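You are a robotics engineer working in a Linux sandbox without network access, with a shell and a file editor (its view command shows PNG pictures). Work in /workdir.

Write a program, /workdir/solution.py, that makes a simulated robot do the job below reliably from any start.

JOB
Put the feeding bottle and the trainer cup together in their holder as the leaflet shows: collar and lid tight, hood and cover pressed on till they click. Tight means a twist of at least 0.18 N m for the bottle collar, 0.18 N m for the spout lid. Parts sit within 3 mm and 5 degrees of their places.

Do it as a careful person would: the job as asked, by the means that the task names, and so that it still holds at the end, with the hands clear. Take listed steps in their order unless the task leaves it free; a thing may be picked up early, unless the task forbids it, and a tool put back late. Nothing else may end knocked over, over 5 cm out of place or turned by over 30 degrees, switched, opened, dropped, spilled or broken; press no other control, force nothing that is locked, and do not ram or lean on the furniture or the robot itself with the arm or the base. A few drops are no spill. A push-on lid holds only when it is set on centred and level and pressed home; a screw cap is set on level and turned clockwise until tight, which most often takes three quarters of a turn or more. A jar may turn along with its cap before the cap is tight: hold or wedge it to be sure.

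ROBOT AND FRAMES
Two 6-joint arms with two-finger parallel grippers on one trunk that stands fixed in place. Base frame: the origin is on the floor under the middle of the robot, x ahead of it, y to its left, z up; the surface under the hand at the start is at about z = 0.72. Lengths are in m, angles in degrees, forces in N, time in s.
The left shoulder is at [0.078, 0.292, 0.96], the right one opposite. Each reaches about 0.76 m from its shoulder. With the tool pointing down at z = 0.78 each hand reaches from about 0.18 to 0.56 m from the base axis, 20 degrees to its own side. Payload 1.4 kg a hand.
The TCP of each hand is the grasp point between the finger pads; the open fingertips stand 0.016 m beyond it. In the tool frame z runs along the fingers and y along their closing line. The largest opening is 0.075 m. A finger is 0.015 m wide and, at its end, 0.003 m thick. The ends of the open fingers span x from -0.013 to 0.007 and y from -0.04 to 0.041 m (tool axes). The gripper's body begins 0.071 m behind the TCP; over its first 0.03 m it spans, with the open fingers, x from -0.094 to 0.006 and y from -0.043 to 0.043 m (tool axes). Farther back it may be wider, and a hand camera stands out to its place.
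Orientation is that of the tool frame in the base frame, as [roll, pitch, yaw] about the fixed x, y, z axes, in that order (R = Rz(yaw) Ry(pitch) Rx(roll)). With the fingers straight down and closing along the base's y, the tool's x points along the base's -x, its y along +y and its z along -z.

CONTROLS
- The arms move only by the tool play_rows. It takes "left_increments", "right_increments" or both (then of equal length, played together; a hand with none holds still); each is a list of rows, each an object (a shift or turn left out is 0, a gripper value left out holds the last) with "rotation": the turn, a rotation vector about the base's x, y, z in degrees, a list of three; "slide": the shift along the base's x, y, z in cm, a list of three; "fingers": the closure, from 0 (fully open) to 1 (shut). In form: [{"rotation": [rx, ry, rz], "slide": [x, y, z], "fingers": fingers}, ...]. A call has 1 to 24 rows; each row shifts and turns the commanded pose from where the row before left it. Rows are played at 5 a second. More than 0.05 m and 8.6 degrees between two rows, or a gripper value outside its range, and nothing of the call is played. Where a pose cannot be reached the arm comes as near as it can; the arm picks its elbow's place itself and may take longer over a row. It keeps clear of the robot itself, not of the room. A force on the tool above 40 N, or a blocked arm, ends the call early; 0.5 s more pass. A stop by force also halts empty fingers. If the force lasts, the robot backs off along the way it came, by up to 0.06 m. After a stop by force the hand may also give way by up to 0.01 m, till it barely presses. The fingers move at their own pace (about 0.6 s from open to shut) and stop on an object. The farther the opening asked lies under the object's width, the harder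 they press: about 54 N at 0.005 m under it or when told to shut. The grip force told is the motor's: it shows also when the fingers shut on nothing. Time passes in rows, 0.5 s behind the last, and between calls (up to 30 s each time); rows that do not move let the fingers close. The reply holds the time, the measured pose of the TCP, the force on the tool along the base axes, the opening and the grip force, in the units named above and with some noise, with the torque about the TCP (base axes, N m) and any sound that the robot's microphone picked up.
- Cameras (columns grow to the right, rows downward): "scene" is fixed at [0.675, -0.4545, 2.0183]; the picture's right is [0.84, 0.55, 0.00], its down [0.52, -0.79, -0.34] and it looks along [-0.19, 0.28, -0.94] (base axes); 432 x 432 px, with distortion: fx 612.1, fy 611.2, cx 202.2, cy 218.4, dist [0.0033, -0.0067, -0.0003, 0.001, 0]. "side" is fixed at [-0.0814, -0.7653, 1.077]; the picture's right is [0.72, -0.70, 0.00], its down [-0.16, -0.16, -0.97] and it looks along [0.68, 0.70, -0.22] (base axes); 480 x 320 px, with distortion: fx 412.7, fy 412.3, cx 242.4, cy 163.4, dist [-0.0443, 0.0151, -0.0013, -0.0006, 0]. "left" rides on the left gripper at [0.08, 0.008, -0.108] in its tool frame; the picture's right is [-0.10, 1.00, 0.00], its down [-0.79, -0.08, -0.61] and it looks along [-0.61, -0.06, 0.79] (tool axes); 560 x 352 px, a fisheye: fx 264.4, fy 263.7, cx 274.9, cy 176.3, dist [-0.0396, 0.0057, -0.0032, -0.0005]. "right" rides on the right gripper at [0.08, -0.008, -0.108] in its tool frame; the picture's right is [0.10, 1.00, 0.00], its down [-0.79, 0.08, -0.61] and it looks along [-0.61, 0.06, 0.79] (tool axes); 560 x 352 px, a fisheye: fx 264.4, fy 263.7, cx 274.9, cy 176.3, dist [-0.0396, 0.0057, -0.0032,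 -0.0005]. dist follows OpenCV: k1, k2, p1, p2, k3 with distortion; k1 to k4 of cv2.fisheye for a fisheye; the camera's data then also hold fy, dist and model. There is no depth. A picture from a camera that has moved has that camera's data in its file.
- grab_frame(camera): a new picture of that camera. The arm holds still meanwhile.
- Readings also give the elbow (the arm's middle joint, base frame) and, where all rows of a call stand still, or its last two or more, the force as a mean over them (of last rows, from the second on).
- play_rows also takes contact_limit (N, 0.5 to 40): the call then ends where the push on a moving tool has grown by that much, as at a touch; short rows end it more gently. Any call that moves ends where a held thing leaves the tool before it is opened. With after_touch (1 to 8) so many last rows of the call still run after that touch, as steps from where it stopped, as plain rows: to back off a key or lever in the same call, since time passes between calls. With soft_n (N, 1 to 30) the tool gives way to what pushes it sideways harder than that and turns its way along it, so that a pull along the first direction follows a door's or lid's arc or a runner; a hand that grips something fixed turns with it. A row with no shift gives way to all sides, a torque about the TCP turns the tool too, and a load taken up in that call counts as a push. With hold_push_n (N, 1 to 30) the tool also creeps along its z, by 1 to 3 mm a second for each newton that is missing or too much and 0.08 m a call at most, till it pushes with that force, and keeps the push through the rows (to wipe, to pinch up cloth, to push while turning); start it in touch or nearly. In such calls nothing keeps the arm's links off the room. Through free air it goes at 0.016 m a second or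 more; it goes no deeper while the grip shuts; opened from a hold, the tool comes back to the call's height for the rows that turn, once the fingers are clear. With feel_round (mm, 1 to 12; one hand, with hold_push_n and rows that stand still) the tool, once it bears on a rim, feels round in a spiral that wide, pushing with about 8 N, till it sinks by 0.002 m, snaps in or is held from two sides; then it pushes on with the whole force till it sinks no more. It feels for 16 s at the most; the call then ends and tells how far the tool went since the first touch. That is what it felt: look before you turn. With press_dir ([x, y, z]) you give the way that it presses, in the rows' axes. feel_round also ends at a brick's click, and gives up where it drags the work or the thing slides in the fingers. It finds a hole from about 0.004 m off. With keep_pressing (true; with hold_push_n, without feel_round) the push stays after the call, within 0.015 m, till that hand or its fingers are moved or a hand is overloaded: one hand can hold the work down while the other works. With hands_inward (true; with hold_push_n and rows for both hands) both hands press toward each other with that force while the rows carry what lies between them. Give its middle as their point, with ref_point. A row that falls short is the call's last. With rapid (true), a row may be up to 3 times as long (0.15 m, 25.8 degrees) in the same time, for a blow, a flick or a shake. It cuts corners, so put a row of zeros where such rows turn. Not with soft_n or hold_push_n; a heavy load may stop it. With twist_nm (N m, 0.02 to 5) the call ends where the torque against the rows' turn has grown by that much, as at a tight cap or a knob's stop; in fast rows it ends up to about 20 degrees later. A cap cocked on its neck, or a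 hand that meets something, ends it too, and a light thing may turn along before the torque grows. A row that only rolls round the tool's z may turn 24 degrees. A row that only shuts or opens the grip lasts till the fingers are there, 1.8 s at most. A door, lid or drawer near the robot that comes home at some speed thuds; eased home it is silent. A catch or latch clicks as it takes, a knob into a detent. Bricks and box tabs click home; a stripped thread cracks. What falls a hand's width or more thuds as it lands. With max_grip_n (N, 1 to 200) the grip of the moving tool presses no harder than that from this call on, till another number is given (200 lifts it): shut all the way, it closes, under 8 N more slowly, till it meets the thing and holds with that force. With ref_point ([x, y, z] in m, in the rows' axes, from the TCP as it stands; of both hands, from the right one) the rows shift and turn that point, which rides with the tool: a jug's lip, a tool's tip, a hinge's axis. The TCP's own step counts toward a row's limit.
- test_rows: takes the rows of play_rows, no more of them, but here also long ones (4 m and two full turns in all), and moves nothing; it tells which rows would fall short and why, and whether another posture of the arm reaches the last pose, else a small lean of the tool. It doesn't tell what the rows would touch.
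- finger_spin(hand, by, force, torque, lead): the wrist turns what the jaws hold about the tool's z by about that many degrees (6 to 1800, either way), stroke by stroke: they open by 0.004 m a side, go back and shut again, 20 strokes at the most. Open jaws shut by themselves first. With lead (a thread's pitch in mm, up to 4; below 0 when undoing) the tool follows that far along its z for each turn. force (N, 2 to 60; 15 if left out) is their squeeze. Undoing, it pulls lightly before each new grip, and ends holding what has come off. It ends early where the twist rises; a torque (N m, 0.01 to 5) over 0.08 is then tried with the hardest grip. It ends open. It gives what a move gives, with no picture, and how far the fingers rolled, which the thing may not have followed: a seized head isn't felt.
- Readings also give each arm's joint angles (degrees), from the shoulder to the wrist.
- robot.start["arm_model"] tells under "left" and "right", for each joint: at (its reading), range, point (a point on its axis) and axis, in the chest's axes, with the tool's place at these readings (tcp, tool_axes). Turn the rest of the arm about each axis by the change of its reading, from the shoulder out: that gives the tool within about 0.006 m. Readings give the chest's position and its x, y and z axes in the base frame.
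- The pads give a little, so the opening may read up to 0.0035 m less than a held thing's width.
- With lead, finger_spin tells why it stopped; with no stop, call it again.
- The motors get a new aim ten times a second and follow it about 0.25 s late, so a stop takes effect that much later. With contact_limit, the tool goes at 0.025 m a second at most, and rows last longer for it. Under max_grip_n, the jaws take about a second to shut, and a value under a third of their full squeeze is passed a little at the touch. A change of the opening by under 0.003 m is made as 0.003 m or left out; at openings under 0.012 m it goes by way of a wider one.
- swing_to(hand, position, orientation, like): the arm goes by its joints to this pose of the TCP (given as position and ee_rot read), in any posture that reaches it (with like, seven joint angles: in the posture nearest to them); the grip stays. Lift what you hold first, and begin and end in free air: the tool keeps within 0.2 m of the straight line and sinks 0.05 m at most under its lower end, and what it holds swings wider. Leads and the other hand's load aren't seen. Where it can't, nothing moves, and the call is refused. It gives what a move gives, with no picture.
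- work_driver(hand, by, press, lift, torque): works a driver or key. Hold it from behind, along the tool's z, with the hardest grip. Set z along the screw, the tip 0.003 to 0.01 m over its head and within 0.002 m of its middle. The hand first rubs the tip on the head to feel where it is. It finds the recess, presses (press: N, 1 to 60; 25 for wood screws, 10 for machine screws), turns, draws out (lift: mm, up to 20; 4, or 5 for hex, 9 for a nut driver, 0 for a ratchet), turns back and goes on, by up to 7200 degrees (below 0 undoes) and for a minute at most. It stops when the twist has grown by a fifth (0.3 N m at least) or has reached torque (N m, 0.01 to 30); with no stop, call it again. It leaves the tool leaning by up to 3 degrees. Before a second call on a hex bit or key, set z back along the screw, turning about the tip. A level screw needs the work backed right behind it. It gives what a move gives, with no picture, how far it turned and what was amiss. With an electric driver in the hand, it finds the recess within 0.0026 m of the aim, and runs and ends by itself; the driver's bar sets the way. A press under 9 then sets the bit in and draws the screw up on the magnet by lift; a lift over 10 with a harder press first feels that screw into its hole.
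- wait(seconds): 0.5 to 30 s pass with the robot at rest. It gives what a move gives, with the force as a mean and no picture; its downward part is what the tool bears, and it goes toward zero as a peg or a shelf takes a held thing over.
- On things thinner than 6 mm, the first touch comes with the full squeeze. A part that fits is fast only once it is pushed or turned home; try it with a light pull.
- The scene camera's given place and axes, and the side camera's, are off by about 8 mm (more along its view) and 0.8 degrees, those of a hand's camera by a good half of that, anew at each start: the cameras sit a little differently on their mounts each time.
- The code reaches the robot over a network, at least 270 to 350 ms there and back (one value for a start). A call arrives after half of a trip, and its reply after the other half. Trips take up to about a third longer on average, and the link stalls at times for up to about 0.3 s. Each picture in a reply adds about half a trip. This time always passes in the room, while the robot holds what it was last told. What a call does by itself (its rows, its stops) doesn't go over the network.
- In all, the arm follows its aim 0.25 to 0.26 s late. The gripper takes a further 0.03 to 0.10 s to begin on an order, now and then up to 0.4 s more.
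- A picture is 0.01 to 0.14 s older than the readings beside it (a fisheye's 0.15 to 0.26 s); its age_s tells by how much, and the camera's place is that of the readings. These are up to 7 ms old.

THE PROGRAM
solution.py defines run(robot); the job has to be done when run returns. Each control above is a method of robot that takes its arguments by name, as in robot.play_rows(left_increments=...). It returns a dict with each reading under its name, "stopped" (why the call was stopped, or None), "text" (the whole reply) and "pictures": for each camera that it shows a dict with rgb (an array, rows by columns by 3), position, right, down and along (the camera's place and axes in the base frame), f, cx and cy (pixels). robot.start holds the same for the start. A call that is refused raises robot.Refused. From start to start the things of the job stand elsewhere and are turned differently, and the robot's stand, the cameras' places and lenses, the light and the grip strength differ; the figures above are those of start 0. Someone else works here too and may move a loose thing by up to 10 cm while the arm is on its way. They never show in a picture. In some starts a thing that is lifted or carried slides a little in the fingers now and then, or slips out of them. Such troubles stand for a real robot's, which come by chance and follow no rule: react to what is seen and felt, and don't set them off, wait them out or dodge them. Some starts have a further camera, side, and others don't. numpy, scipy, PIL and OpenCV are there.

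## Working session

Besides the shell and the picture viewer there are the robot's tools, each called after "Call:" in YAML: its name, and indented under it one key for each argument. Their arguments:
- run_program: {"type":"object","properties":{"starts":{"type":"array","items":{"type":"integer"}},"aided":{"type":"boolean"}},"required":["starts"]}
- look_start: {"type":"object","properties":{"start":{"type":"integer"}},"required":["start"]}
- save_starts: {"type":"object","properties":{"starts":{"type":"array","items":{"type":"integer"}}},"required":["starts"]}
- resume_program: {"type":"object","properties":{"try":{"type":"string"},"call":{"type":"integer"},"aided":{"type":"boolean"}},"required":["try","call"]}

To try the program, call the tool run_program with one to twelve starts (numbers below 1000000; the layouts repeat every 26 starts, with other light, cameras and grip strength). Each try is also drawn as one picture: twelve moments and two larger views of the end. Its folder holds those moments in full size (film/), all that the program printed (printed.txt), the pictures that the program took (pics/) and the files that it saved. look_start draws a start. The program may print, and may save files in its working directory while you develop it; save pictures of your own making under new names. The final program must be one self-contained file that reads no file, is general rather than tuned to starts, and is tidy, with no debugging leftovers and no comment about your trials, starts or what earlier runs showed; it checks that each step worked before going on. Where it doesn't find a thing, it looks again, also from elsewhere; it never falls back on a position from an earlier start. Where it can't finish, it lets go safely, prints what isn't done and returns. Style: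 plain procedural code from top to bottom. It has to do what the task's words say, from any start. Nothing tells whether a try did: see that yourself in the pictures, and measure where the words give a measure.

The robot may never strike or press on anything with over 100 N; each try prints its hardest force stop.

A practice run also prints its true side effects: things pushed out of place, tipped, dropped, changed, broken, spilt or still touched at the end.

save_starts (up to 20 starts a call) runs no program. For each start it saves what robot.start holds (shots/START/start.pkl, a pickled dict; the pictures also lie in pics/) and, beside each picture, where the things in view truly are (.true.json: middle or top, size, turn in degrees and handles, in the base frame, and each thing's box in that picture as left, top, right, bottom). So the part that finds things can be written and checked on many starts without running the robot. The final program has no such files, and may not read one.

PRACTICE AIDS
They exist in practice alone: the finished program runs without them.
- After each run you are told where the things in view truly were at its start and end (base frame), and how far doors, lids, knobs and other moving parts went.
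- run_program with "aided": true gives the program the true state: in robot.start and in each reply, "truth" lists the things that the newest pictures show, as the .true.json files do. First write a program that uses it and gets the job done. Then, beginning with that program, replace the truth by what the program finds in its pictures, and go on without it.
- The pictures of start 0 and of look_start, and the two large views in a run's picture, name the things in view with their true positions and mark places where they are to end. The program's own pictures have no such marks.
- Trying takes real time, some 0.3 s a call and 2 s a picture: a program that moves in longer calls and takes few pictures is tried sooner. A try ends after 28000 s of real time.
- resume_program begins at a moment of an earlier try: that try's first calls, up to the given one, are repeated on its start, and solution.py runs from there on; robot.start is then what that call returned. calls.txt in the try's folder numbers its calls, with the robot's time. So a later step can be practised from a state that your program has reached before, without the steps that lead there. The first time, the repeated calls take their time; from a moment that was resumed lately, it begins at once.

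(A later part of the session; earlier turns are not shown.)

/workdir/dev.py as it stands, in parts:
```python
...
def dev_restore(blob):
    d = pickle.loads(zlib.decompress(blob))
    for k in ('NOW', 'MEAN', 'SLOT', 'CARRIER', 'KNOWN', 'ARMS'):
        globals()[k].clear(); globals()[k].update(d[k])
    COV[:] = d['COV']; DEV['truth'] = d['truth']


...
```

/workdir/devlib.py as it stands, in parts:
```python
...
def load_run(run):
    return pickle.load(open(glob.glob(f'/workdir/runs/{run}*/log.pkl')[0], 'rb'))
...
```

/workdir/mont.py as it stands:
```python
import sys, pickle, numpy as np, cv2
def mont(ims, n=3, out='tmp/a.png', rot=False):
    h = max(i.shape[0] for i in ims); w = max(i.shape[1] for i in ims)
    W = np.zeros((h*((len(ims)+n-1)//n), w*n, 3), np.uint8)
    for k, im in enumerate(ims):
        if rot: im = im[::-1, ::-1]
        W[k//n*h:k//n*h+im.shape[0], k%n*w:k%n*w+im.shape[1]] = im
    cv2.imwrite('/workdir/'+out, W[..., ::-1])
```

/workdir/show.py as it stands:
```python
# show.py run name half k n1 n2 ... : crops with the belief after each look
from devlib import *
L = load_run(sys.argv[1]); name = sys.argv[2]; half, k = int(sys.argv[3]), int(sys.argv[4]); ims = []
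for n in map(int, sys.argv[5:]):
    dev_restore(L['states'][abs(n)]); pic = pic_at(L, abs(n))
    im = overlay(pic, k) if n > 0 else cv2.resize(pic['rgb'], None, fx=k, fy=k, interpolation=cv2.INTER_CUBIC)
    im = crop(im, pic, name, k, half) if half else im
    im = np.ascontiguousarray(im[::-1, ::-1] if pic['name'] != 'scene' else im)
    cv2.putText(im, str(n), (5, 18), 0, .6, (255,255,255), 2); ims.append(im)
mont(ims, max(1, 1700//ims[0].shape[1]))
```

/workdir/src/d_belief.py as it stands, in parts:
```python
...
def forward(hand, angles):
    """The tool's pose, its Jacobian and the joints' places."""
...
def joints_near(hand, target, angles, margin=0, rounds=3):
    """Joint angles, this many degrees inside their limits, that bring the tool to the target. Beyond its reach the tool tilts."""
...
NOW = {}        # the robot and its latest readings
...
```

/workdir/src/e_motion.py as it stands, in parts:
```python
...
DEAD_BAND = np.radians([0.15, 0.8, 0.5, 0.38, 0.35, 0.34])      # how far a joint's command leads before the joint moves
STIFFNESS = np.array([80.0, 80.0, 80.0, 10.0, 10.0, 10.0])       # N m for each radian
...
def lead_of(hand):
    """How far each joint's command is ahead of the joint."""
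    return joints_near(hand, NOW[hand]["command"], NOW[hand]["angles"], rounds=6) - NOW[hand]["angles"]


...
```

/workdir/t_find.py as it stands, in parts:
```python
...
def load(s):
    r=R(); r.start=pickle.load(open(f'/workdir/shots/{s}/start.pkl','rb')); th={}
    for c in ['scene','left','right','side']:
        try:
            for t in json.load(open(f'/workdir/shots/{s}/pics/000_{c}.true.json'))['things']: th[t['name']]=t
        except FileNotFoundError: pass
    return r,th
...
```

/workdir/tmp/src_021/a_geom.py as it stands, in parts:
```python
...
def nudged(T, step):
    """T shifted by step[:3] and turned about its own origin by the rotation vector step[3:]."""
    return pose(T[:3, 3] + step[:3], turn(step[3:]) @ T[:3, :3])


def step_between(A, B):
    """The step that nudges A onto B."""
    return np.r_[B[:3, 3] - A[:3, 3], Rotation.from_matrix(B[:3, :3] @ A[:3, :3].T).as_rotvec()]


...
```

```bash
cd /workdir && python3 summ.py 022 | cut -c1-900; grep -n "set_on vent" -A75 runs/022_start6/printed.txt | cut -c1-230 | head -120
```

```text
022_start1 #694  | bottle l22. | vent l30. | teat l22 L#131 d-5.0/8.3. | collar l22 d-6.0/6.1. !!#239 NOTE slide collar right 0.4672489082969432 0.6820175438596491 [ 7.1 0. 20.5 0. 3.7 -0. ] t5:0.29 | hood l22. snap18.7 | cup r22 L#401 !!#406 cup has slipped out of the fingers | cup r22. | ring r22 d-0.3/0.6. | lid r22. t4:0.35 h-89 h0 | cover r22. snap19.7
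022_start2 #641  | bottle l22. | vent l22 d-6.0/5.0. | teat l22 d-1.0/8.2. | collar l22. t5:0.31 | hood l22. snap24.3 | cup r30. | ring r30. | lid r22. t1:0.44 h25 h71 !!#577 fingers do not hold the lid !!#587 lid is not where it was !!#597 lid is not where it was !!#607 lid is not where it was !!#619 lid is not where it was !!#631 lid is not where it was !!#641 lid is not where it was
022_start3 #502  | bottle l22. | vent r30. | teat l22 L#132. | collar l22 d-6.0/6.4 !!#214 NOTE slide collar right 0.558109833971903 0.9201520912547527 [ 1.9 -0.1 -0.5 -0.3 7.5 0.1] d-7.1/6.8 !!#224 NOTE slide collar right 0.3266331658291457 0.8930412371134021 [ 1.4 -0.1 -1. -0.2 8.5 0.1] d-3.0/6.3. !!#268 collar is not where it was !!#276 collar is not where it was t5:0.38 | hood l22 !!#370 hood has been moved | hood l22. snap23.3 | cup r22. | ring r22 !!#474 ring is not where it was !!#502 ring is not to be found
022_start5 #690  | bottle l22. | vent l22. | teat l22 L#114 d-0.6/7.1 d0.3/0.6. | collar l22 !!#180 collar is not where it was | collar l22. t5:0.30 | hood l22. snap23. | cup r22. | ring r22. | lid r22. !!#567 right hand was stopped: stopped in row 4 (right hand): the arm was blocked; the commanded  t4:0.36 h24 h1 | cover r22. snap19.2
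022_start6 #209  | bottle l22. | vent l38 d0.5/0.5 d0.4/0.4 d0.1/0.5 d0.5/0.6 !!#167 vent does not go on !!#209 vent is not to be found
022_start8 #680  | bottle l22. | vent l22. | teat l22 L#121 d-2.8/5.3. | collar l22 !!#213 NOTE slide collar right 0.4670571010248902 0.7978142076502731 [ 9.1 0. 21.5 -0. 5.8 0. ]. !!#217 NOTE slide collar right 0.44305381727158943 0.790836653386454 [ 6.3 0. 14.2 0.1 -0.2 -0. ] t6:0.29 | hood l22. snap19. | cup r30. | ring r30 d-0.2/0.5. | lid r30. t4:0.38 h52 h-1 | cover r22. snap16.1
022_start9 #680  | bottle l22. | vent r22. | teat l22 L#121 L#143. | collar l22 d-2.6/6.4. t6:0.31 | hood l22. snap25.7 | cup r22. | ring r22. | lid r22. t5:0.34 h16 h2 | cover r22. snap18.6
022_start10 #694  | bottle l22. | vent r30 d-5.8/8.3. | teat l22. | collar l22. t6:0.36 | hood l22. snap25.6 | cup r22. | ring r22. | lid r30. t4:0.31 h75 h1 | cover r22. snap22.1
022_start13 #738  | bottle l22. | vent l22. | teat l22 L#137 d-2.9/5.5. | collar l22 d-0.2/5.7 !!#244 NOTE slide collar right 0.5293255131964809 0.8074656188605106 [ 5.7 0. 24.6 0.1 0.5 -0. ]. !!#248 NOTE slide collar right 0.4030037546933667 0.6567164179104474 [ 1.9 0.1 13.4 0.2 1.4 -0. ] !!#249 NOTE slide collar left 0.23343373493975908 0.6391339214113873 [13.1 0.3 1.7 0.3 19.5 -0.1] t7:0.30 | hood l22. snap23.1 | cup r30. | ring r22 thud-0.5#488 !!#492 ring has slipped out of the fingers | ring r30. | lid r30. t4:0.40 h50 h0 | cover r22. snap22.3
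022_start14 #487  | bottle l22. | vent l22. | teat l22 d-0.9/9.3. | collar l22 !!#179 collar has been moved | collar l22 !!#217 NOTE slide collar right 0.4581430745814307 0.6815286624203819 [10.4 -0.1 24.2 -0.1 2.3 0.1. !!#221 NOTE slide collar right 0.24 0.6998491704374057 [18.5 -0. 5.3 -0.1 19.2 0. ] t7:0.30 | hood l22. snap20. | cup r30. | ring r30 !!#459 ring is not where it was !!#487 ring is not to be found
022_start16 #565  | bottle l22. | vent l22 d-4.9/5.1. | teat l22 L#149. | collar l22 d-5.6/5.5. t9:0.30 | hood l22. snap20.2 | cup r22. | ring r22 !!#513 ring is not where it was | ring r22 !!#536 ring is not where it was !!#565 ring is not to be found
022_start17 #111  | bottle l22 !!#49 bottle is not seen in the fingers | bottle l22 !!#85 bottle is not where it was !!#111 bottle is not to be found
80:== #80 set_on vent left 15
81-  #81 t139 l 5x cmd[-3.1  2.1 99.4] rot[-0.9 -0.5  0.8] mv[  2.7  -0.7 127.9] F[-1.6  0.5  1. ] Tz-0.02 op15.7 g10   
82-  #82 t140 l 1x cmd[-1.  -3.4 15. ] rot[-0.5 -1.8 -0.3] mv[-1.7 -0.9 -4.2] F[ 0.4  0.2 -1.1] Tz0.00 op15.7 g10   
83-  #83 t142 l 1x cmd[0.6 1.1 4.9] rot[-0.6 -0.5 -0.4] mv[0.4 0.8 0.6] F[ 0.7  0.4 -0.2] Tz0.02 op15.7 g10   
84-  #84 t144 l 10x cmd[-103.3   19.3    2.7] rot[ 2.   4.1 15. ] mv[-102.5   20.7    9.7] F[ 6.1 -2.5  2. ] Tz0.00 op15.7 g10   
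85-  #85 t146 l 1x cmd[ -0.3  -1.7 -18.5] rot[ 0.3  2.2 -0.4] mv[ 0.  -0.7 -5.8] F[1.1 0.2 1.9] Tz0.02 op15.7 g10   
86-  #86 t146 l 1x cmd[-2.2  2.  -3.6] rot[0.4 1.  0.1] mv[-1.4  0.5 -3.7] F[-1.8  0.1 -0.8] Tz-0.03 op15.7 g10   
87-  #87 t148 l 1x cmd[  2.1  -1.8 -11.9] rot[-0.3 -0.5 -0.1] mv[  0.   -0.4 -14.9] F[ 1.3 -0.7  1.1] Tz-0.01 op15.7 g10   
88-  #88 t151 r 14x cmd[ 93.1 312.2 -62.5] rot[ 16.8 -16.8   3.6] mv[ 93.6 311.5 -54.4] F[ 0.7 -0.9  1.5] Tz0.04 op75.0 g0   
89- #89 fit l vent true[ -2.  53. 146.] yaw-75.0 tilt1 err[ 1.1  0.  -0.8] lean0.7 | bottle true[-1. 52.  5.] yaw-105.0 tilt0 err[-0.1  1.  -0. ] lean0.2 | 
90- #90 fit r vent true[ -2.  53. 146.] yaw-75.0 tilt1 err[ 0.3  0.4 -0.3] lean0.7 | bottle true[-1. 52.  5.] yaw-105.0 tilt0 err[-0.1  1.   0. ] lean0.1 | 
91- #91 fit l vent true[ -2.  53. 146.] yaw-75.0 tilt1 err[ 0.8 -0.  -0.5] lean0.3 | bottle true[-1. 52.  5.] yaw-105.0 tilt0 err[-0.1  0.9  0. ] lean0.1 | 
92-  #92 t155 l 2x cmd[ 0.7  1.7 -5.2] rot[ 0.  -0.1  0.2] mv[ 0.9  0.4 -3.5] F[ 0.9 -0.2  1. ] Tz0.00 op15.7 g10   
93-  #93 t158 l 11x cmd[ -2.3  -0.9 -60.8] rot[ 0.  -0.  -0.2] mv[ -1.3  -1.2 -58.7] F[ 1.1 -1.1  0.5] Tz0.00 op15.7 g10   
94-  #94 t160 l 1x cmd[3.8 0.5 3.9] rot[ 0.1 -0.8 -0.2] mv[ 0.6  1.  -1.2] F[-2.1  0.9 -0.4] Tz0.01 op15.7 g10   
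95-  #95 t160 l 1x cmd[ 0.7 -2.   2.1] rot[-0.1 -0.3  0. ] mv[ 0.6 -1.5 -0.2] F[-2.7  1.4 -0.4] Tz0.03 op15.7 g10   
96-  #96 t162 l 1x cmd[-3.   3.6 -3.6] rot[0.5 0.9 0.3] mv[-0.2  0.9  0. ] F[ 1.5 -0.8  1.2] Tz0.01 op15.7 g10   
97- #97 fit l vent true[-1. 52. 83.] yaw-75.0 tilt1 err[ 2.4 -0.5 -1.9] lean1.4 | bottle true[-1. 52.  5.] yaw-105.0 tilt0 err[-0.1  0.8  0. ] lean0.1 | 
98- #98 fit r vent true[-1. 52. 83.] yaw-75.0 tilt1 err[ 0.4  0.6 -0.9] lean0.2 | bottle true[-1. 52.  5.] yaw-105.0 tilt0 err[-0.1  0.8  0. ] lean0.1 | 
99- #99 fit l vent true[-1. 52. 83.] yaw-75.0 tilt1 err[ 0.6  0.5 -1.3] lean0.0 | bottle true[-1. 52.  5.] yaw-105.0 tilt0 err[-0.1  0.8  0.1] lean0.1 | 
100-  #100 t165 l 2x cmd[-0.5  0.4 -9.4] rot[-0.  -0.6  0.6] mv[-0.8  0.8 -6.9] F[1.3 0.  1. ] Tz0.02 op15.7 g10   
101-  #101 t166 l 1x cmd[-0.4 -0.9  0.1] rot[-0.5  0.3 -0.3] mv[-0.1 -0.1  0. ] F[ 1.5 -0.9  1.1] Tz0.00 op15.7 g10   
102-  #102 t168 l 1x cmd[ 0. -0.  0.] rot[ 0. -0. -0.] mv[ 0.   0.1 -0.2] F[0.9 0.5 0.6] Tz-0.02 op15.7 g10   
103-  #103 t169 l 1x cmd[ 0. -0.  0.] rot[ 0. -0. -0.] mv[-0.1  0.  -0.1] F[-0.7 -1.   0.8] Tz-0.02 op15.7 g10   
104- #104 fit l vent true[-2. 54. 76.] yaw-75.0 tilt1 err[ 1.3 -0.5 -1.5] lean0.4 | bottle true[-1. 52.  5.] yaw-105.0 tilt0 err[-0.2  0.7  0.1] lean0.1 | 
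105- #105 fit r vent true[-2. 54. 76.] yaw-75.0 tilt1 err[ 0.4  0.  -1.2] lean0.5 | bottle true[-1. 52.  5.] yaw-105.0 tilt0 err[-0.1  0.6  0. ] lean0.1 | 
106- #106 fit l vent true[-2. 54. 76.] yaw-75.0 tilt1 err[ 0.7 -0.2 -1.4] lean0.3 | bottle true[-1. 52.  5.] yaw-105.0 tilt0 err[-0.1  0.6  0.1] lean0.1 | 
107-  #107 t172 l 2x cmd[-0.5 -0.8 -2.1] rot[-0.2 -0.2 -0.1] mv[-0.6  0.  -5.8] F[-1.7  1.4  0.4] Tz0.00 op15.7 g10   
108-  #108 t174 l 1x cmd[ 3.8 -1.3  5.4] rot[-0.3 -0.6  0.1] mv[ 2.4 -0.2  3.7] F[-3.9  1.  -0.4] Tz0.02 op15.7 g10   
109-  #109 t175 l 1x cmd[-4.7 -0.5 -5.4] rot[ 0.3  0.6 -0.3] mv[-1.7 -1.4 -2. ] F[ 2.2 -0.5  2. ] Tz0.03 op15.7 g9   
110-  #110 t176 l 1x cmd[3.5 1.7 4.6] rot[ 0.2 -0.4 -0.2] mv[-1.4  1.5 -0.5] F[-1.9  2.2 -1.2] Tz0.03 op15.7 g10   
111-  #111 t177 l 1x cmd[ 2.4 -1.7  1.4] rot[-0.7 -0.5  0.5] mv[1.2 0.  0.3] F[-2.1  0.7 -0.1] Tz-0.02 op15.7 g10   
112-  #112 t179 l 5x cmd[ -5.1   2.  -14. ] rot[1.  0.6 0.1] mv[ 0.5 -0.9 -4.8] F[-0.3 -0.2  0.7] Tz-0.01 op15.7 g10   
113- #113 fit l vent true[-1. 53. 67.] yaw-75.0 tilt0 err[ 2.7 -1.  -1.4] lean2.0 | bottle true[-1. 52.  5.] yaw-105.0 tilt0 err[-0.2  0.6  0.1] lean0.1 | 
114- #114 fit r vent true[-1. 53. 67.] yaw-75.0 tilt0 err[ 0.5  0.3 -0.8] lean0.4 | bottle true[-1. 52.  5.] yaw-105.0 tilt0 err[-0.2  0.6  0.1] lean0.1 | 
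115- #115 fit l vent true[-1. 53. 67.] yaw-75.0 tilt0 err[ 0.8  0.1 -0.9] lean0.6 | bottle true[-1. 52.  5.] yaw-105.0 tilt0 err[-0.2  0.6  0.1] lean0.1 | 
116-dip 0.5 0.5
117-  #116 t183 l 4x cmd[ 3.8 -1.9 31.6] rot[-0.9 -1.9 -0. ] mv[ 0.2  0.1 14.5] F[-0.4  0.4 -1.2] Tz-0.03 op15.7 g9   
118-  #117 t184 l 2x cmd[ -2.8  -0.3 -20.3] rot[ 0.5  2.1 -0.2] mv[ 0.5 -1.2 -3.1] F[-3.8  2.4 -0.2] Tz-0.02 op15.7 g10   
119-  #118 t185 l 2x cmd[-0.6  2.1 -1.7] rot[0.1 0.3 0.2] mv[ 0.4  0.8 -1.7] F[-0.9  1.2 -0.1] Tz0.00 op15.7 g10   
120-  #119 t186 l 1x cmd[-0.9 -1.7  0. ] rot[ 0.  -0.  -0.2] mv[-0.7 -1.  -0.1] F[1.7 0.3 2. ] Tz0.01 op15.7 g9   
121-  #120 t188 l 1x cmd[ 1.   1.9 -0. ] rot[ 0.2 -0.1 -0.1] mv[0.6 1.5 0. ] F[ 2.2 -1.4 -0.7] Tz-0.01 op15.7 g10   
122- #121 fit l vent true[ 0. 52. 76.] yaw-75.0 tilt0 err[ 0.9  0.2 -1.1] lean0.7 | bottle true[-1. 52.  5.] yaw-105.0 tilt0 err[-0.2  0.7  0.1] lean0.1 | 
123- #122 fit r vent true[ 0. 52. 76.] yaw-75.0 tilt0 err[ 0.3  0.5 -1. ] lean0.2 | bottle true[-1. 52.  5.] yaw-105.0 tilt0 err[-0.1  0.7  0.1] lean0.1 | 
124- #123 fit l vent true[ 0. 52. 76.] yaw-75.0 tilt0 err[ 0.6  0.3 -1.1] lean0.4 | bottle true[-1. 52.  5.] yaw-105.0 tilt0 err[-0.1  0.7  0.1] lean0.1 | 
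125-  #124 t191 l 2x cmd[-0.1  0.9 -1.4] rot[-0.2 -0.1  0.2] mv[-0.4  0.3 -1.5] F[0.7 0.1 0.9] Tz0.02 op15.7 g10   
126-  #125 t192 l 1x cmd[-0.1 -0.1  0. ] rot[-0.1  0.   0.1] mv[-0.8 -0.2 -0.7] F[ 1.2 -1.   0.9] Tz-0.04 op15.7 g9   
127-  #126 t194 l 1x cmd[-0. -0. -0.] rot[-0.  0.  0.] mv[ 0.1  0.4 -0.2] F[ 0.5 -1.   0.8] Tz-0.01 op15.7 g10   
128-  #127 t195 l 1x cmd[-0.1 -0.2  0. ] rot[-0.   0.   0.1] mv[ 0.   0.  -0.1] F[ 0.3 -0.3  0.7] Tz-0.01 op15.7 g10   
129-  #128 t196 l 1x cmd[-0.1 -0.2 -0. ] rot[ 0. -0. -0.] mv[-0.5 -0.7 -0.2] F[0.  0.  1.4] Tz-0.01 op15.7 g10   
130-  #129 t198 l 6x cmd[ 0.1  0.6 -8. ] rot[ 0.1 -0.1 -0.1] mv[ 0.3  0.6 -6.7] F[0.4 0.6 1.6] Tz0.02 op15.7 g10   
131- #130 fit l vent true[-2. 53. 67.] yaw-75.0 tilt0 err[ 2.9 -1.1 -1.6] lean1.8 | bottle true[-1. 52.  5.] yaw-105.0 tilt0 err[-0.1  0.7  0.1] lean0.1 | 
132- #131 fit r vent true[-2. 53. 67.] yaw-75.0 tilt0 err[ 0.6  0.3 -0.9] lean0.1 | bottle true[-1. 52.  5.] yaw-105.0 tilt0 err[0.  0.6 0.1] lean0.1 | 
133- #132 fit l vent true[-2. 53. 67.] yaw-75.0 tilt0 err[ 1.  0. -1.] lean0.4 | bottle true[-1. 52.  5.] yaw-105.0 tilt0 err[0.  0.6 0.1] lean0.1 | 
134-dip 0.4 0.4
135-  #133 t202 l 4x cmd[ 3.5 -1.7 31.6] rot[-1. -2.  0.] mv[ 0.1  0.1 12.9] F[ 0.6 -0.4 -1.6] Tz-0.01 op15.7 g10   
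136-  #134 t204 l 2x cmd[  1.2  -2.1 -16. ] rot[0.4 1.2 0.1] mv[ 1.4 -0.8 -1.6] F[-4.1  2.7 -0.8] Tz0.01 op15.7 g10   
137-  #135 t205 l 2x cmd[-1.   0.7 -1. ] rot[ 0.2  0.2 -0.1] mv[-0.5 -0.8 -1. ] F[-4.   2.8 -0.4] Tz0.00 op15.7 g10   
138-  #136 t206 l 1x cmd[-2.5  2.6 -4.3] rot[0.4 0.5 0.1] mv[ 0.2  0.5 -0.2] F[0.3 0.3 1.2] Tz-0.02 op15.7 g9   
139-  #137 t207 l 1x cmd[-0.6 -0.1 -0.6] rot[-0.1  0.2  0. ] mv[-0.8  0.  -0.9] F[0.1 0.1 0.4] Tz-0.01 op15.7 g10   
140- #138 fit l vent true[-1. 52. 76.] yaw-75.0 tilt0 err[ 1.5  0.1 -1.2] lean0.8 | bottle true[-1. 52.  5.] yaw-105.0 tilt0 err[-0.1  0.6  0.1] lean0.2 | 
141- #139 fit r vent true[-1. 52. 76.] yaw-75.0 tilt0 err[ 0.9  0.4 -1.1] lean0.2 | bottle true[-1. 52.  5.] yaw-105.0 tilt0 err[-0.   0.6  0.1] lean0.2 | 
142- #140 fit l vent true[-1. 52. 76.] yaw-75.0 tilt0 err[ 1.2  0.2 -1.2] lean0.5 | bottle true[-1. 52.  5.] yaw-105.0 tilt0 err[-0.1  0.6  0.1] lean0.2 | 
143-  #141 t211 l 2x cmd[-0.9 -0.2 -1.6] rot[-0.1  0.  -0. ] mv[-0.3  0.5 -2.8] F[ 0.  -0.1  0.7] Tz-0.02 op15.7 g10   
144-  #142 t212 l 1x cmd[ 0.3 -1.7  2. ] rot[-0.  -0.1 -0.2] mv[-0.8 -0.9  0. ] F[-0.9  0.6  0. ] Tz-0.02 op15.7 g9   
145-  #143 t213 l 1x cmd[1.8 0.8 2.6] rot[ 0.  -0.2  0. ] mv[0.7 2.4 0. ] F[-1.2  0.3 -1.4] Tz0.02 op15.7 g9   
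146-  #144 t214 l 1x cmd[ 1.6 -3.3  1.4] rot[-0.3 -0.7 -0.1] mv[ 0.6 -3.1  1.4] F[-3.7  1.8 -1.1] Tz-0.07 op15.7 g10   
147-  #145 t215 l 1x cmd[-1.9  3.5 -1.8] rot[0.4 0.7 0.1] mv[-1.3  1.  -0.9] F[-4.7  1.5 -0.7] Tz0.01 op15.7 g10   
148-  #146 t217 l 6x cmd[ -1.8   1.  -12.1] rot[ 0.1  0.1 -0. ] mv[-0.1 -0.1 -6.9] F[-1.2  1.1  0.4] Tz-0.01 op15.7 g9   
149- #147 fit l vent true[-2. 52. 67.] yaw-75.0 tilt0 err[ 2.6 -0.7 -1.7] lean2.1 | bottle true[-1. 52.  5.] yaw-105.0 tilt0 err[-0.1  0.6  0.1] lean0.2 | 
150- #148 fit r vent true[-2. 52. 67.] yaw-75.0 tilt0 err[ 0.4  0.6 -1.2] lean0.2 | bottle true[-1. 52.  5.] yaw-105.0 tilt0 err[-0.1  0.6  0.1] lean0.2 | 
151- #149 fit l vent true[-2. 52. 67.] yaw-75.0 tilt0 err[ 0.8  0.4 -1.3] lean0.6 | bottle true[-1. 52.  5.] yaw-105.0 tilt0 err[-0.1  0.6  0.1] lean0.2 | 
152-dip 0.1 0.5
153-  #150 t221 l 4x cmd[ 3.  -2.4 31.6] rot[-1.  -2.  -0.1] mv[ 0.   0.7 13. ] F[-0.7  0.6 -1.3] Tz-0.03 op15.7 g10   
154-  #151 t223 l 2x cmd[ -0.2  -0.5 -16.7] rot[ 0.8  1.7 -0. ] mv[ 0.3  0.1 -2.5] F[-3.9  1.2 -0.2] Tz0.06 op15.7 g10   
155-  #152 t224 l 1x cmd[-1.1 -0.1 -0.5] rot[ 0.4  0.1 -0.1] mv[-0.4 -0.8 -0.3] F[ 1.9 -0.8  0.4] Tz-0.01 op15.7 g10   
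```

```bash
cd /workdir; python3 show.py 022_start6 vent 60 4 113 114 -113 -114
```

```text
(no output)
```

View /workdir/tmp/a.png

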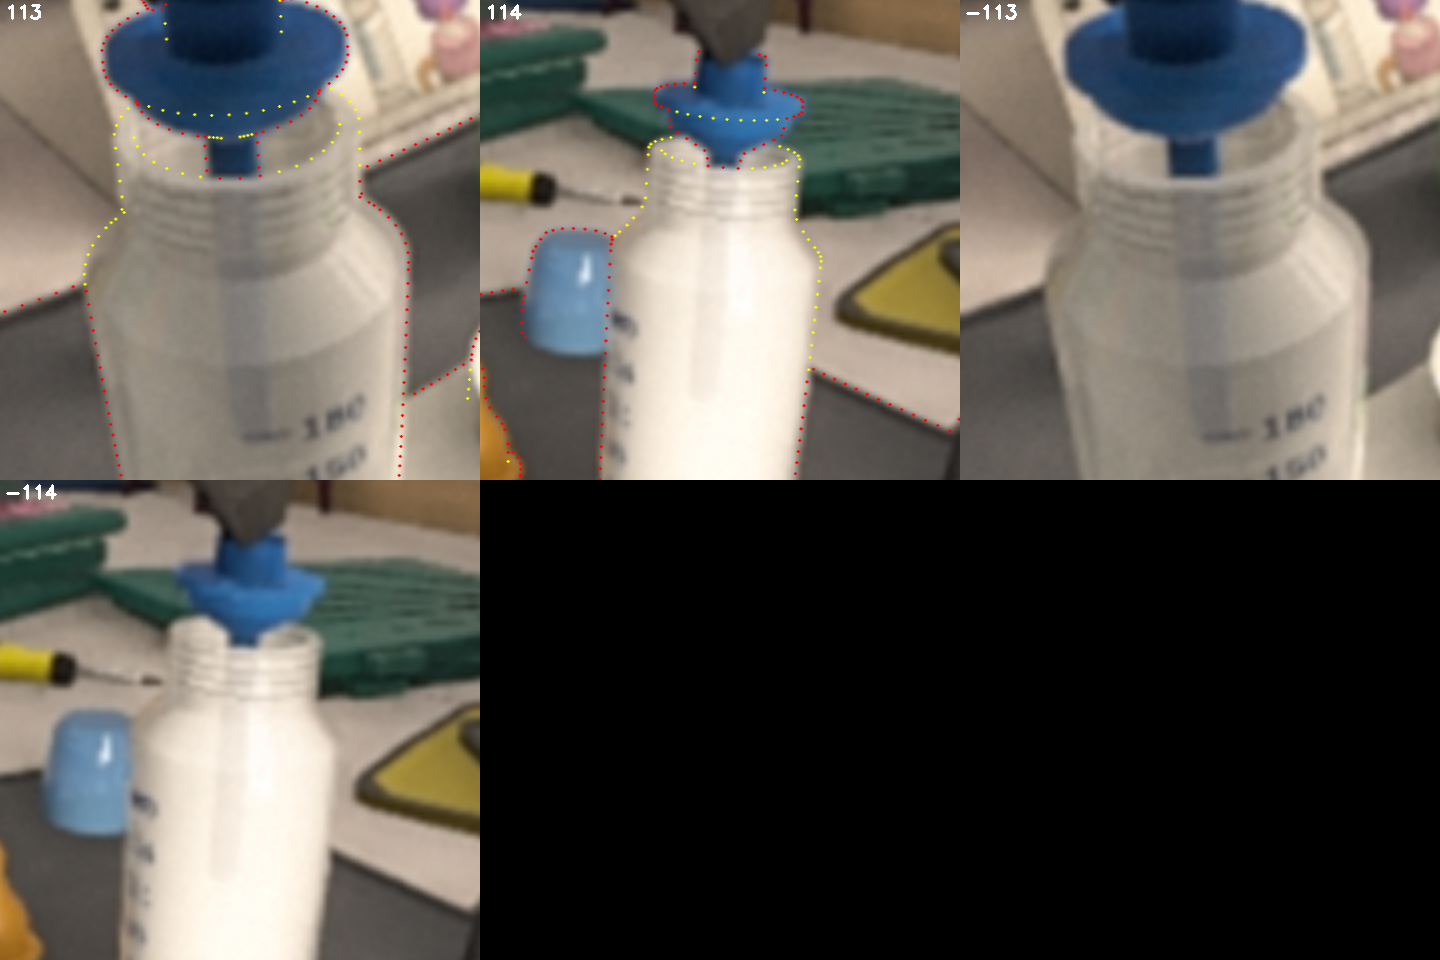

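```bash
cd /workdir && cat t10.py; cat > t12.py <<'E'
from devlib import *
np.set_printoptions(precision=2)
run, hand, a, b = sys.argv[1], sys.argv[2], int(sys.argv[3]), int(sys.argv[4])
L = load_run(run)
for c in L['calls']:
    n = c['n']
    if a <= n <= b and hand + '_increments' in c['args'] and n in L['states'] and n-1 in L['states']:
        dev_restore(L['states'][n-1]); q0 = NOW[hand]['angles']
        dev_restore(L['states'][n]); q = NOW[hand]['angles']; lead = lead_of(hand)
        mv = np.degrees(q-q0)
        ex = np.where(abs(mv) > .08, np.degrees(lead - np.sign(mv)*DEAD_BAND), np.nan)
        F = np.r_[c['reply'][hand+'_wrist_force'], c['reply'][hand+'_torque']]
        fl = np.degrees(-forward(hand, q)[1].T @ F / STIFFNESS)
        print(n, 'elb %.0f' % np.degrees(q[2]), 'ex', ex, 'lead-F', np.degrees(lead) - fl)
E
python3 t12.py 022_start6 left 60 135
```

```text
from devlib import *
L = load_run(sys.argv[1]); h = sys.argv[2]
for c in L['calls'][int(sys.argv[3])-1:int(sys.argv[4])]:
    r = c['reply']
    if c['name']=='play_rows':
        dev_restore(L['states'][c['n']])
        print(c['n'], np.degrees(NOW[h]['angles']), 'lead', np.degrees(lead_of(h)), 'tilt %.1f'%tilt_of(pose_of(h)), pose_of(h)[:3,3]*1000, r['text'][:0])
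60 elb 70 ex [  nan  0.05 -0.36  0.12   nan   nan] lead-F [-0.01 -0.48 -0.71  0.42 -0.38  0.16]
64 elb 68 ex [  nan -0.11 -0.14  0.05   nan   nan] lead-F [-0.33 -0.32 -0.1   2.29  0.69  0.13]
65 elb 48 ex [-0.15  0.42 -0.13  0.05 -0.14  0.02] lead-F [-0.28  0.95 -0.8  -0.65 -0.62 -0.08]
66 elb 57 ex [  nan  0.49 -0.41  0.17   nan  0.08] lead-F [-0.01  0.94 -0.12 -0.39 -0.93 -0.21]
67 elb 57 ex [nan nan nan nan nan nan] lead-F [-0.24  0.95 -0.15 -0.36 -0.47 -0.11]
69 elb 57 ex [-0.14  0.24 -0.01 -0.95 -0.     nan] lead-F [ 0.24  1.87  1.13 10.06 -1.59  0.7 ]
70 elb 60 ex [  nan  0.36 -0.29  0.22  0.21  0.16] lead-F [-0.47  0.91  0.02 -0.72  0.22 -0.25]
72 elb 61 ex [-0.04  0.58 -0.58  0.45   nan   nan] lead-F [-0.29  0.75 -0.44 -0.65  0.4  -0.05]
73 elb 60 ex [  nan  0.26 -0.14 -0.3    nan   nan] lead-F [-0.07  1.6   0.51  7.26  0.07  0.44]
74 elb 60 ex [  nan   nan  0.08  0.33 -0.02   nan] lead-F [ 0.03  1.35  0.11  3.   -0.17  0.26]
75 elb 60 ex [  nan   nan   nan -0.36  0.76  0.25] lead-F [-0.47  0.92 -0.45 -2.07  1.45 -0.38]
77 elb 60 ex [  nan  0.13  0.53 -0.51   nan   nan] lead-F [ 0.39  0.59  0.05  1.19 -0.94  0.55]
79 elb 54 ex [  nan -0.23 -0.34 -0.07   nan  0.37] lead-F [ 0.32 -0.02  0.19  5.07 -0.26  0.52]
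81 elb 15 ex [  nan -0.65  3.38 -1.02   nan  0.16] lead-F [-0.02 -0.34  2.71  0.43  0.2   0.2 ]
82 elb 15 ex [-0.08 -2.35   nan -1.99 -0.19 -0.06] lead-F [-0.08 -1.12  3.86 -1.43  0.51  0.23]
83 elb 15 ex [0.09  nan  nan  nan 0.11  nan] lead-F [-0.36 -1.47  3.63 -2.29  0.66 -0.29]
84 elb 74 ex [-0.01  0.56  0.85 -0.58 -0.24  0.28] lead-F [ -0.06  -0.68  -0.06 -10.15   0.63   0.47]
85 elb 75 ex [  nan   nan  0.16  0.21 -0.21  0.16] lead-F [-0.23  0.82  0.09 -2.07  0.32  0.29]
86 elb 75 ex [  nan  0.52 -0.18  0.12 -0.11   nan] lead-F [ 0.23  1.54  0.75  2.97 -1.11  0.39]
87 elb 79 ex [  nan  0.44 -0.31  0.26   nan   nan] lead-F [-0.    0.9  -0.31 -2.49 -0.52  0.35]
92 elb 79 ex [ 0.04   nan  0.11 -0.04   nan   nan] lead-F [-0.19  0.85  0.24 -1.94 -0.02  0.19]
93 elb 91 ex [-0.26  0.79 -0.12 -0.05 -0.91 -0.12] lead-F [ 0.06  1.41 -0.   -2.27 -0.88  0.26]
94 elb 91 ex [0.04 0.6   nan  nan 0.02 0.21] lead-F [-0.06  1.63  0.35  2.97 -0.44 -0.04]
95 elb 91 ex [-0.19  0.39  0.09  0.21   nan   nan] lead-F [-0.06  1.45  0.32  4.04 -0.24  0.24]
96 elb 91 ex [-0.01   nan   nan -0.1    nan   nan] lead-F [-0.16  0.81 -0.64 -2.39 -0.26  0.16]
100 elb 92 ex [-0.26  0.4   0.36 -0.67 -0.39  0.04] lead-F [-0.34  0.87  0.42 -2.71  0.41  0.45]
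101 elb 92 ex [  nan   nan   nan   nan -0.15   nan] lead-F [-0.14  0.8   0.2  -3.8  -0.56  0.4 ]
102 elb 92 ex [nan nan nan nan nan nan] lead-F [-0.45  1.02  0.53 -1.9   0.33  0.06]
103 elb 92 ex [nan nan nan nan nan nan] lead-F [ 0.27  0.99  0.59 -1.11 -1.68  0.59]
107 elb 94 ex [  nan  0.24 -0.29  0.05   nan   nan] lead-F [-0.27  1.04  0.6   2.42  0.1   0.14]
108 elb 93 ex [ 0.13   nan  0.32 -0.65 -0.08   nan] lead-F [ 0.28  1.36  0.72  4.69 -1.19  0.73]
109 elb 93 ex [-0.14   nan -0.26  0.31 -0.93 -0.12] lead-F [-0.21  0.4  -0.71 -4.02  0.08  0.19]
110 elb 93 ex [-0.04   nan   nan -0.28 -0.09  0.24] lead-F [-0.59  1.7   0.17  4.21  0.69 -0.23]
111 elb 93 ex [ 0.14   nan -0.12 -0.09  0.24  0.1 ] lead-F [ 0.13  1.27 -0.11  2.56 -0.39  0.36]
112 elb 94 ex [-0.1   0.5   0.27 -0.46 -0.28   nan] lead-F [ 0.17  1.1   0.67 -0.82 -0.43  0.55]
116 elb 93 ex [  nan  0.59  0.25 -0.44   nan   nan] lead-F [0.01 0.19 0.14 1.21 0.18 0.18]
117 elb 93 ex [  nan  0.74   nan -0.05 -0.1   0.05] lead-F [-0.15  1.75  1.28  5.05 -0.18  0.21]
118 elb 92 ex [0.05 0.5   nan  nan  nan  nan] lead-F [-0.33  1.38  0.96  1.27  0.19  0.22]
119 elb 93 ex [-0.2    nan   nan   nan -0.89 -0.08] lead-F [-0.42  0.58 -0.22 -3.5   0.63 -0.08]
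120 elb 93 ex [0.08  nan  nan  nan  nan 0.28] lead-F [ 0.02  1.47  0.15 -3.41 -0.72 -0.05]
124 elb 93 ex [ nan 0.29  nan  nan  nan  nan] lead-F [-0.33  0.77  0.76 -2.35 -0.28  0.23]
125 elb 93 ex [  nan  1.98  0.3  -0.47 -0.08   nan] lead-F [-0.05  0.84  0.28 -3.16 -0.75  0.02]
126 elb 93 ex [nan nan nan nan nan nan] lead-F [ 0.09  0.93  0.4  -2.06 -1.01  0.38]
127 elb 93 ex [nan nan nan nan nan nan] lead-F [-0.07  0.97  0.51 -1.41 -0.38  0.25]
128 elb 93 ex [-0.36   nan   nan   nan   nan -0.04] lead-F [-0.2   0.76  0.34 -1.29 -0.59  0.31]
129 elb 94 ex [-0.02  0.63  0.02 -0.24   nan   nan] lead-F [-0.43  0.95  0.16 -1.28  0.38  0.01]
133 elb 93 ex [  nan  0.44  0.14 -0.28   nan   nan] lead-F [-0.1   0.13 -0.13 -0.01 -0.32  0.05]
134 elb 93 ex [  nan  0.78  0.03  0.02   nan -0.02] lead-F [-0.23  2.05  0.76  6.4   0.2   0.14]
135 elb 93 ex [  nan  0.59  0.29 -0.75  0.02   nan] lead-F [-0.34  1.66  0.84  5.54  0.52 -0.16]
```

```bash
cd /workdir && cat > t13.py <<'E'
from devlib import *
np.set_printoptions(precision=1)
rows = []
for d in sorted(glob.glob('runs/0[12]*/log.pkl')):
    if not d.split('/')[1][:3] >= '017': continue
    L = pickle.load(open(d, 'rb'))
    for c in L['calls']:
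        n = c['n']
        if c['name'] != 'play_rows' or n not in L['states'] or n-1 not in L['states']: continue
        hand = 'left' if 'left_increments' in c['args'] else 'right'
        blocked = 'blocked' in str(c['reply']['stopped'])
        if c['reply'][hand+'_wrist_force'][2] < 15 and not blocked: continue
        dev_restore(L['states'][n-1]); cmd = NOW[hand]['command']; q0 = NOW[hand]['angles']; rd = NOW[hand]['read']
        for r in c['args'][hand+'_increments']:
            cmd = nudged(cmd, np.r_[np.array(r['slide'])/100, np.radians(r['rotation'])])
        if not blocked:
            dev_restore(L['states'][n]); q0 = NOW[hand]['angles']; rd = NOW[hand]['read']
        lead = np.degrees(joints_near(hand, cmd, q0, rounds=10) - q0)
        s = step_between(rd, cmd)
        rows.append((blocked, np.linalg.norm(s[:3])*1000, np.degrees(np.linalg.norm(s[3:])), lead, d.split('/')[1], n, c['reply'][hand+'_wrist_force'][2], c['reply']['stopped']))
print(len(rows))
for r in rows:
    if r[0]: print('B %.0f %.1f' % r[1:3], *r[3:])
ok = [r for r in rows if not r[0]]
for key in (lambda r: r[1], lambda r: r[2], lambda r: abs(r[3][1]), lambda r: abs(r[3][2]), lambda r: abs(r[3][3]), lambda r: r[6]):
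    for r in sorted(ok, key=key)[-3:]: print('  %.0f %.1f' % r[1:3], *r[3:7])
    print()
E
python3 t13.py | cut -c1-330
```

```text
701
B 117 11.1 [ 0.3 11.   4.5 -4.6 -1.6 -0.9] 021_start2 619 2.2 stopped in row 3 (right hand): the arm was blocked (hand on something outside); the commanded pose is now the measured one
B 157 28.0 [ 0.3  9.   6.2 12.9 -1.   0.3] 022_start5 567 3.8 stopped in row 4 (right hand): the arm was blocked; the commanded pose is now the measured one
  145 26.3 [-0.1  8.4  5.1 12.9 -1.4  0.7] 022_start5 612 21.6
  147 26.7 [-0.2  9.   4.9 12.9 -0.8  0.6] 022_start5 600 25.3
  149 26.4 [-0.4  8.8  5.8 11.7 -1.2 -0.5] 022_start13 662 23.7

  145 26.3 [-0.1  8.4  5.1 12.9 -1.4  0.7] 022_start5 612 21.6
  149 26.4 [-0.4  8.8  5.8 11.7 -1.2 -0.5] 022_start13 662 23.7
  147 26.7 [-0.2  9.   4.9 12.9 -0.8  0.6] 022_start5 600 25.3

  118 17.2 [-0.  10.   3.3  4.3 -3.8  2.6] 021_start2 543 24.0
  116 17.2 [ 0.1 10.1  2.8  3.9 -5.1  0.9] 021_start2 498 23.7
  115 16.3 [ 0.  10.4  2.2  3.7 -4.5  1.7] 021_start2 528 23.2

  107 16.4 [-0.   7.7  6.7  2.4  2.7 -2.4] 022_start9 328 20.6
  138 26.3 [-0.   8.1  6.8 11.3  0.2  0.5] 021_start12 341 24.7
  119 15.3 [ 0.   8.   7.9 -0.1 -0.8  3.6] 022_start2 559 25.0

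  128 25.0 [ 0.1  7.1  4.4 13.5  0.8  0.7] 022_start9 605 22.9
  126 24.7 [-0.1  7.   4.2 13.5 -0.4  0.4] 022_start9 567 22.7
  128 25.1 [-0.1  7.   4.3 13.8  0.7  0.3] 022_start9 566 21.5

  113 20.2 [-0.3  8.7  6.1  5.4 -0.3 -0.3] 017_start0 300 26.7
  98 10.9 [ 0.3  8.6  4.7 -2.7 -1.8 -0.9] 021_start2 618 27.0
  119 21.9 [ 0.3  7.7  4.6  9.7 -1.3  1. ] 022_start10 593 27.5
```

```bash
cd /workdir && for s in 1 2 3 5 8 9 10 13 14 16; do echo -n "s$s: "; grep -E "^twists|^turning" runs/022_start$s/printed.txt | sed -e 's/twists //; s/np.float64//g; s/, /,/g; s/0\././g' | sed -E 's/([0-9]\.[0-9])[0-9]{3,}/\1/g' | tr '\n' ' '; echo; done
```

```text
s1: turning ('left',22,(-94.9),(35.0)) [.03,.06,.03] [.03,-.02,.05] [.05,.06,.03] [.06,.11,.24] [.3,.29,.38] turning ('right',30,(-21.4),(98.5)) [.06,.1,.12] [.07,.03,.04] [.09,.03,.1] [.17,.35,.43] 
s2: turning ('left',22,(-84.4),(45.5)) [.07,.06,.04] [.09,.07,.03] [.03,.07,.05] [.07,.06,.24] [.34,.36,.31] turning ('right',22,(-17.9),(102.0)) [.45,.44,.51] turning ('right',38,(-18.0),(106.9)) turning ('right',30,(-18.0),(106.9)) turning ('right',30,(-18.0),(106.9)) turning ('right',30,(-18.0),(106.9)) turning ('right',30,(-18.0),(106.9)) turning ('right',30,(-18.0),(106.9)) 
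s3: turning ('left',22,(-10.2),(29.7)) turning ('left',22,(-10.2),(29.7)) turning ('left',22,(-10.2),(29.7)) [.11,.15,.12] [.1,.1,.1] [.12,.08,.1] [.11,.12,.11] [.27,.42,.38] 
s5: turning ('left',22,(-9.4),(39.5)) [.05,.02,.07] [.01,.04,.01] [.04,.1,.01] [.04,.04,.11] [.14,.31,.3] turning ('right',30,(-22.7),(102.2)) [.07,.04,.07] [.06,.08,.06] turning ('right',30,(-22.6),(102.3)) [.26,.23,.35] [.45,.48,.36] 
s8: turning ('left',22,(-9.1),(39.8)) [.05,.04,.03] [.1,.05,.04] [.12,.07,.07] [.13,.15,.02] [.14,.3,.21] [.36,.29,.4] turning ('right',30,(-21.0),(103.9)) [.07,.04,.08] [.06,.13,.08] [.14,.08,.04] [.27,.38,.45] 
s9: turning ('left',22,(-106.0),(23.9)) [.1,.05,.07] [.02,.04,.07] [.05,.07,.06] [.05,.07,.03] [.11,.03,.07] [.19,.37,.31] turning ('right',30,(-16.7),(88.2)) [.07,.11,.05] [.09,.07,.01] [.06,.06,.04] [.06,.04,.07] [.38,.34,.42] 
s10: turning ('left',22,(-10.5),(29.4)) [.07,.04,.04] [.09,.09,.1] [.1,.09,.03] [.07,.08,.13] [.06,.27,.3] [.24,.36,.42] turning ('right',30,(-2.0),(94.9)) [.08,.07,.03] [.01,.07,.06] [.07,.07,.05] [.08,.31,.51] 
s13: turning ('left',22,(-9.1),(39.8)) [.06,.08,.02] [.07,.02,.07] [.05,.05,.08] [.1,.05,.11] [.2,.22,.37] [.25,.26,.28] [.37,.41,.3] turning ('right',30,(-19.8),(105.1)) [.03,.07,.03] [.03,.06,.08] [.06,.03,.04] [.18,.54,.4] 
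s14: turning ('left',22,(-9.6),(39.3)) [.08,.04,.04] [.02,.04,.05] [.08,.06,.07] [.08,.06,.06] [.12,.38,.28] [.31,.42,.27] [.32,.3,.31] 
s16: turning ('left',22,(-96.2),(33.7)) [.05,.08,.08] [.05,.06,.05] [.02,.03,.08] [.04,.02,.03] [.07,.16,.24] [.3,.27,.42] [.28,.28,.3] [.35,.26,.33] [.3,.3,.34] 
```

```bash
cd /workdir && for s in 1 2 3 5 8 9 10 13 14 16; do echo -n "s$s: "; grep -E "^rest|^(collar|lid|hood|cover|ring|teat|vent|cup|bottle) (left|right)" runs/022_start$s/printed.txt | sed -E 's/ (left|right).*//; s/rest //' | tr '\n' ' ' | tr -s ' '; echo; done
```

```text
s1: bottle [ 0.7 -0.3 0. ] vent [1.3 0. 1. ] teat [0.7 0. 1. ] collar [ 0.5 -0.1 1.3] [ 0.9 -3.9 1.2] hood [ 0.4 -2.2 0.7] cup cup [ 0.9 -0. 0.2] ring [ 1.1 -1.2 0.4] lid [ 0.4 -2. 0.5] [ 0.4 -6.2 0.4] cover [ 0.5 -2.7 2.4] 
s2: bottle [ 0.2 -0.2 0. ] vent [0.2 0.4 0.8] teat [0.7 0.1 0.4] collar [ 0.6 -0.1 1.1] [ 1. -3.4 0.9] hood [ 0.6 -3. 1.4] cup [ 0.3 -0.1 0.2] ring [ 0.5 -1.4 0.5] lid [ 0.2 -2.2 0.5] 
s3: bottle [ 1.1 -0. 0.1] vent [1.6 0.7 0.9] teat [0.7 0.1 1.2] collar [0.7 0.1 1.4] [ 0.9 -3.9 0.6] hood hood [ 0.6 -2.5 0.3] cup [0.5 0.1 0.2] ring 
s5: bottle [ 1.1 -0.1 0.2] vent [0.9 0.4 0.3] teat [0.5 0.1 0.8] collar collar [0.3 0. 1.4] [ 0.4 -4. 1.5] hood [ 0.6 -1.9 0.6] cup [0.4 0.3 0.1] ring [ 0.8 -1.3 0.4] lid [ 0.4 -2. 0.5] [ 0.5 -5.9 0.9] cover [ 0.5 -3. 1.5] 
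s8: bottle [ 0.7 -0.1 0. ] vent [1.5 0.2 0.7] teat [0.7 0.1 0.5] collar [ 0.3 -0.1 1.3] [ 0.7 -3.7 1.3] hood [ 0.2 -2.1 0.3] cup [ 0.8 -0.1 0.1] ring [ 0.3 -1.4 0.3] lid [ 0.3 -1.8 0.3] [ 0.5 -6.6 0.3] cover [ 0.7 -3.2 3.9] 
s9: bottle [2. 0.1 0.4] vent [ 0.7 -0.2 0.2] teat [ 0.9 -0. 0.5] collar [0.9 0.2 1.1] [ 0.6 -3.7 1. ] hood [ 0.4 -2.3 1.3] cup [ 0.3 -0.1 0.3] ring [ 0.5 -1.6 0.2] lid [ 0.3 -2.2 0.3] [ 1. -6.3 0.6] cover [ 0.5 -2. 0.9] 
s10: bottle [1.2 0.2 0.1] vent [0.6 0. 0.4] teat [0.8 0.2 0.6] collar [0.2 0. 0.6] [ 0.7 -4. 1.2] hood [ 0.9 -1.9 0.8] cup [0.9 0.1 0.2] ring [ 0.4 -1.5 0.4] lid [ 0.2 -2.1 0.5] [ 1. -6.7 0.1] cover [ 0.7 -2.4 1.1] 
s13: bottle [ 0.4 -0.2 0.2] vent [1.3 0.4 0.5] teat [0.4 0.3 1.1] collar [0.2 0.1 0.9] [ 0.8 -3.7 1.1] hood [ 0.6 -2.1 0.8] cup [ 0.9 -0.1 0. ] ring ring [ 0.3 -1.5 0.2] lid [ 0.5 -2.1 0.4] [ 0.3 -6.2 0.2] cover [ 0.5 -3.2 2.8] 
s14: bottle [ 1.3 -0.1 0.2] vent [1.1 0.3 0.6] teat [0.6 0.5 0.6] collar collar [0.5 0.6 0.5] [ 0.6 -3.4 1.4] hood [ 0.3 -2.1 0.7] cup [ 0.9 -0.1 0.1] ring 
s16: bottle [ 0.9 -0.1 0.2] vent [1.4 0.4 0.4] teat [0.4 0.1 0.5] collar [ 0.5 -0.2 1.3] [ 0.8 -3.5 1.2] hood [ 0.2 -1.9 0.8] cup [1.1 0. 0.2] ring ring 
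```

```bash
cd /workdir && grep -n "#26[0-9] fit\|#27[0-6] fit" runs/022_start3/printed.txt | cut -c1-220; python3 show.py 022_start3 collar 70 3 $(grep -oE "^ #(26[0-9]|27[0-6]) fit" runs/022_start3/printed.txt | tr -d ' #fit' | tr '\n' ' ')
```

```text
298: #268 fit l ?collar true[  0.  52. 126.] yaw-59.0 tilt0 err[0.2 0.4 0.6] lean1.3 | bottle true[ 0. 52.  5.] yaw-104.0 tilt0 err[-0.4  0.5 -0.1] lean0.3 | 
311: #276 fit l ?collar true[  0.  52. 126.] yaw-59.0 tilt0 err[0.1 0.6 0.6] lean1.3 | bottle true[ 0. 52.  5.] yaw-104.0 tilt0 err[-0.5  0.5 -0. ] lean0.3 | 
```

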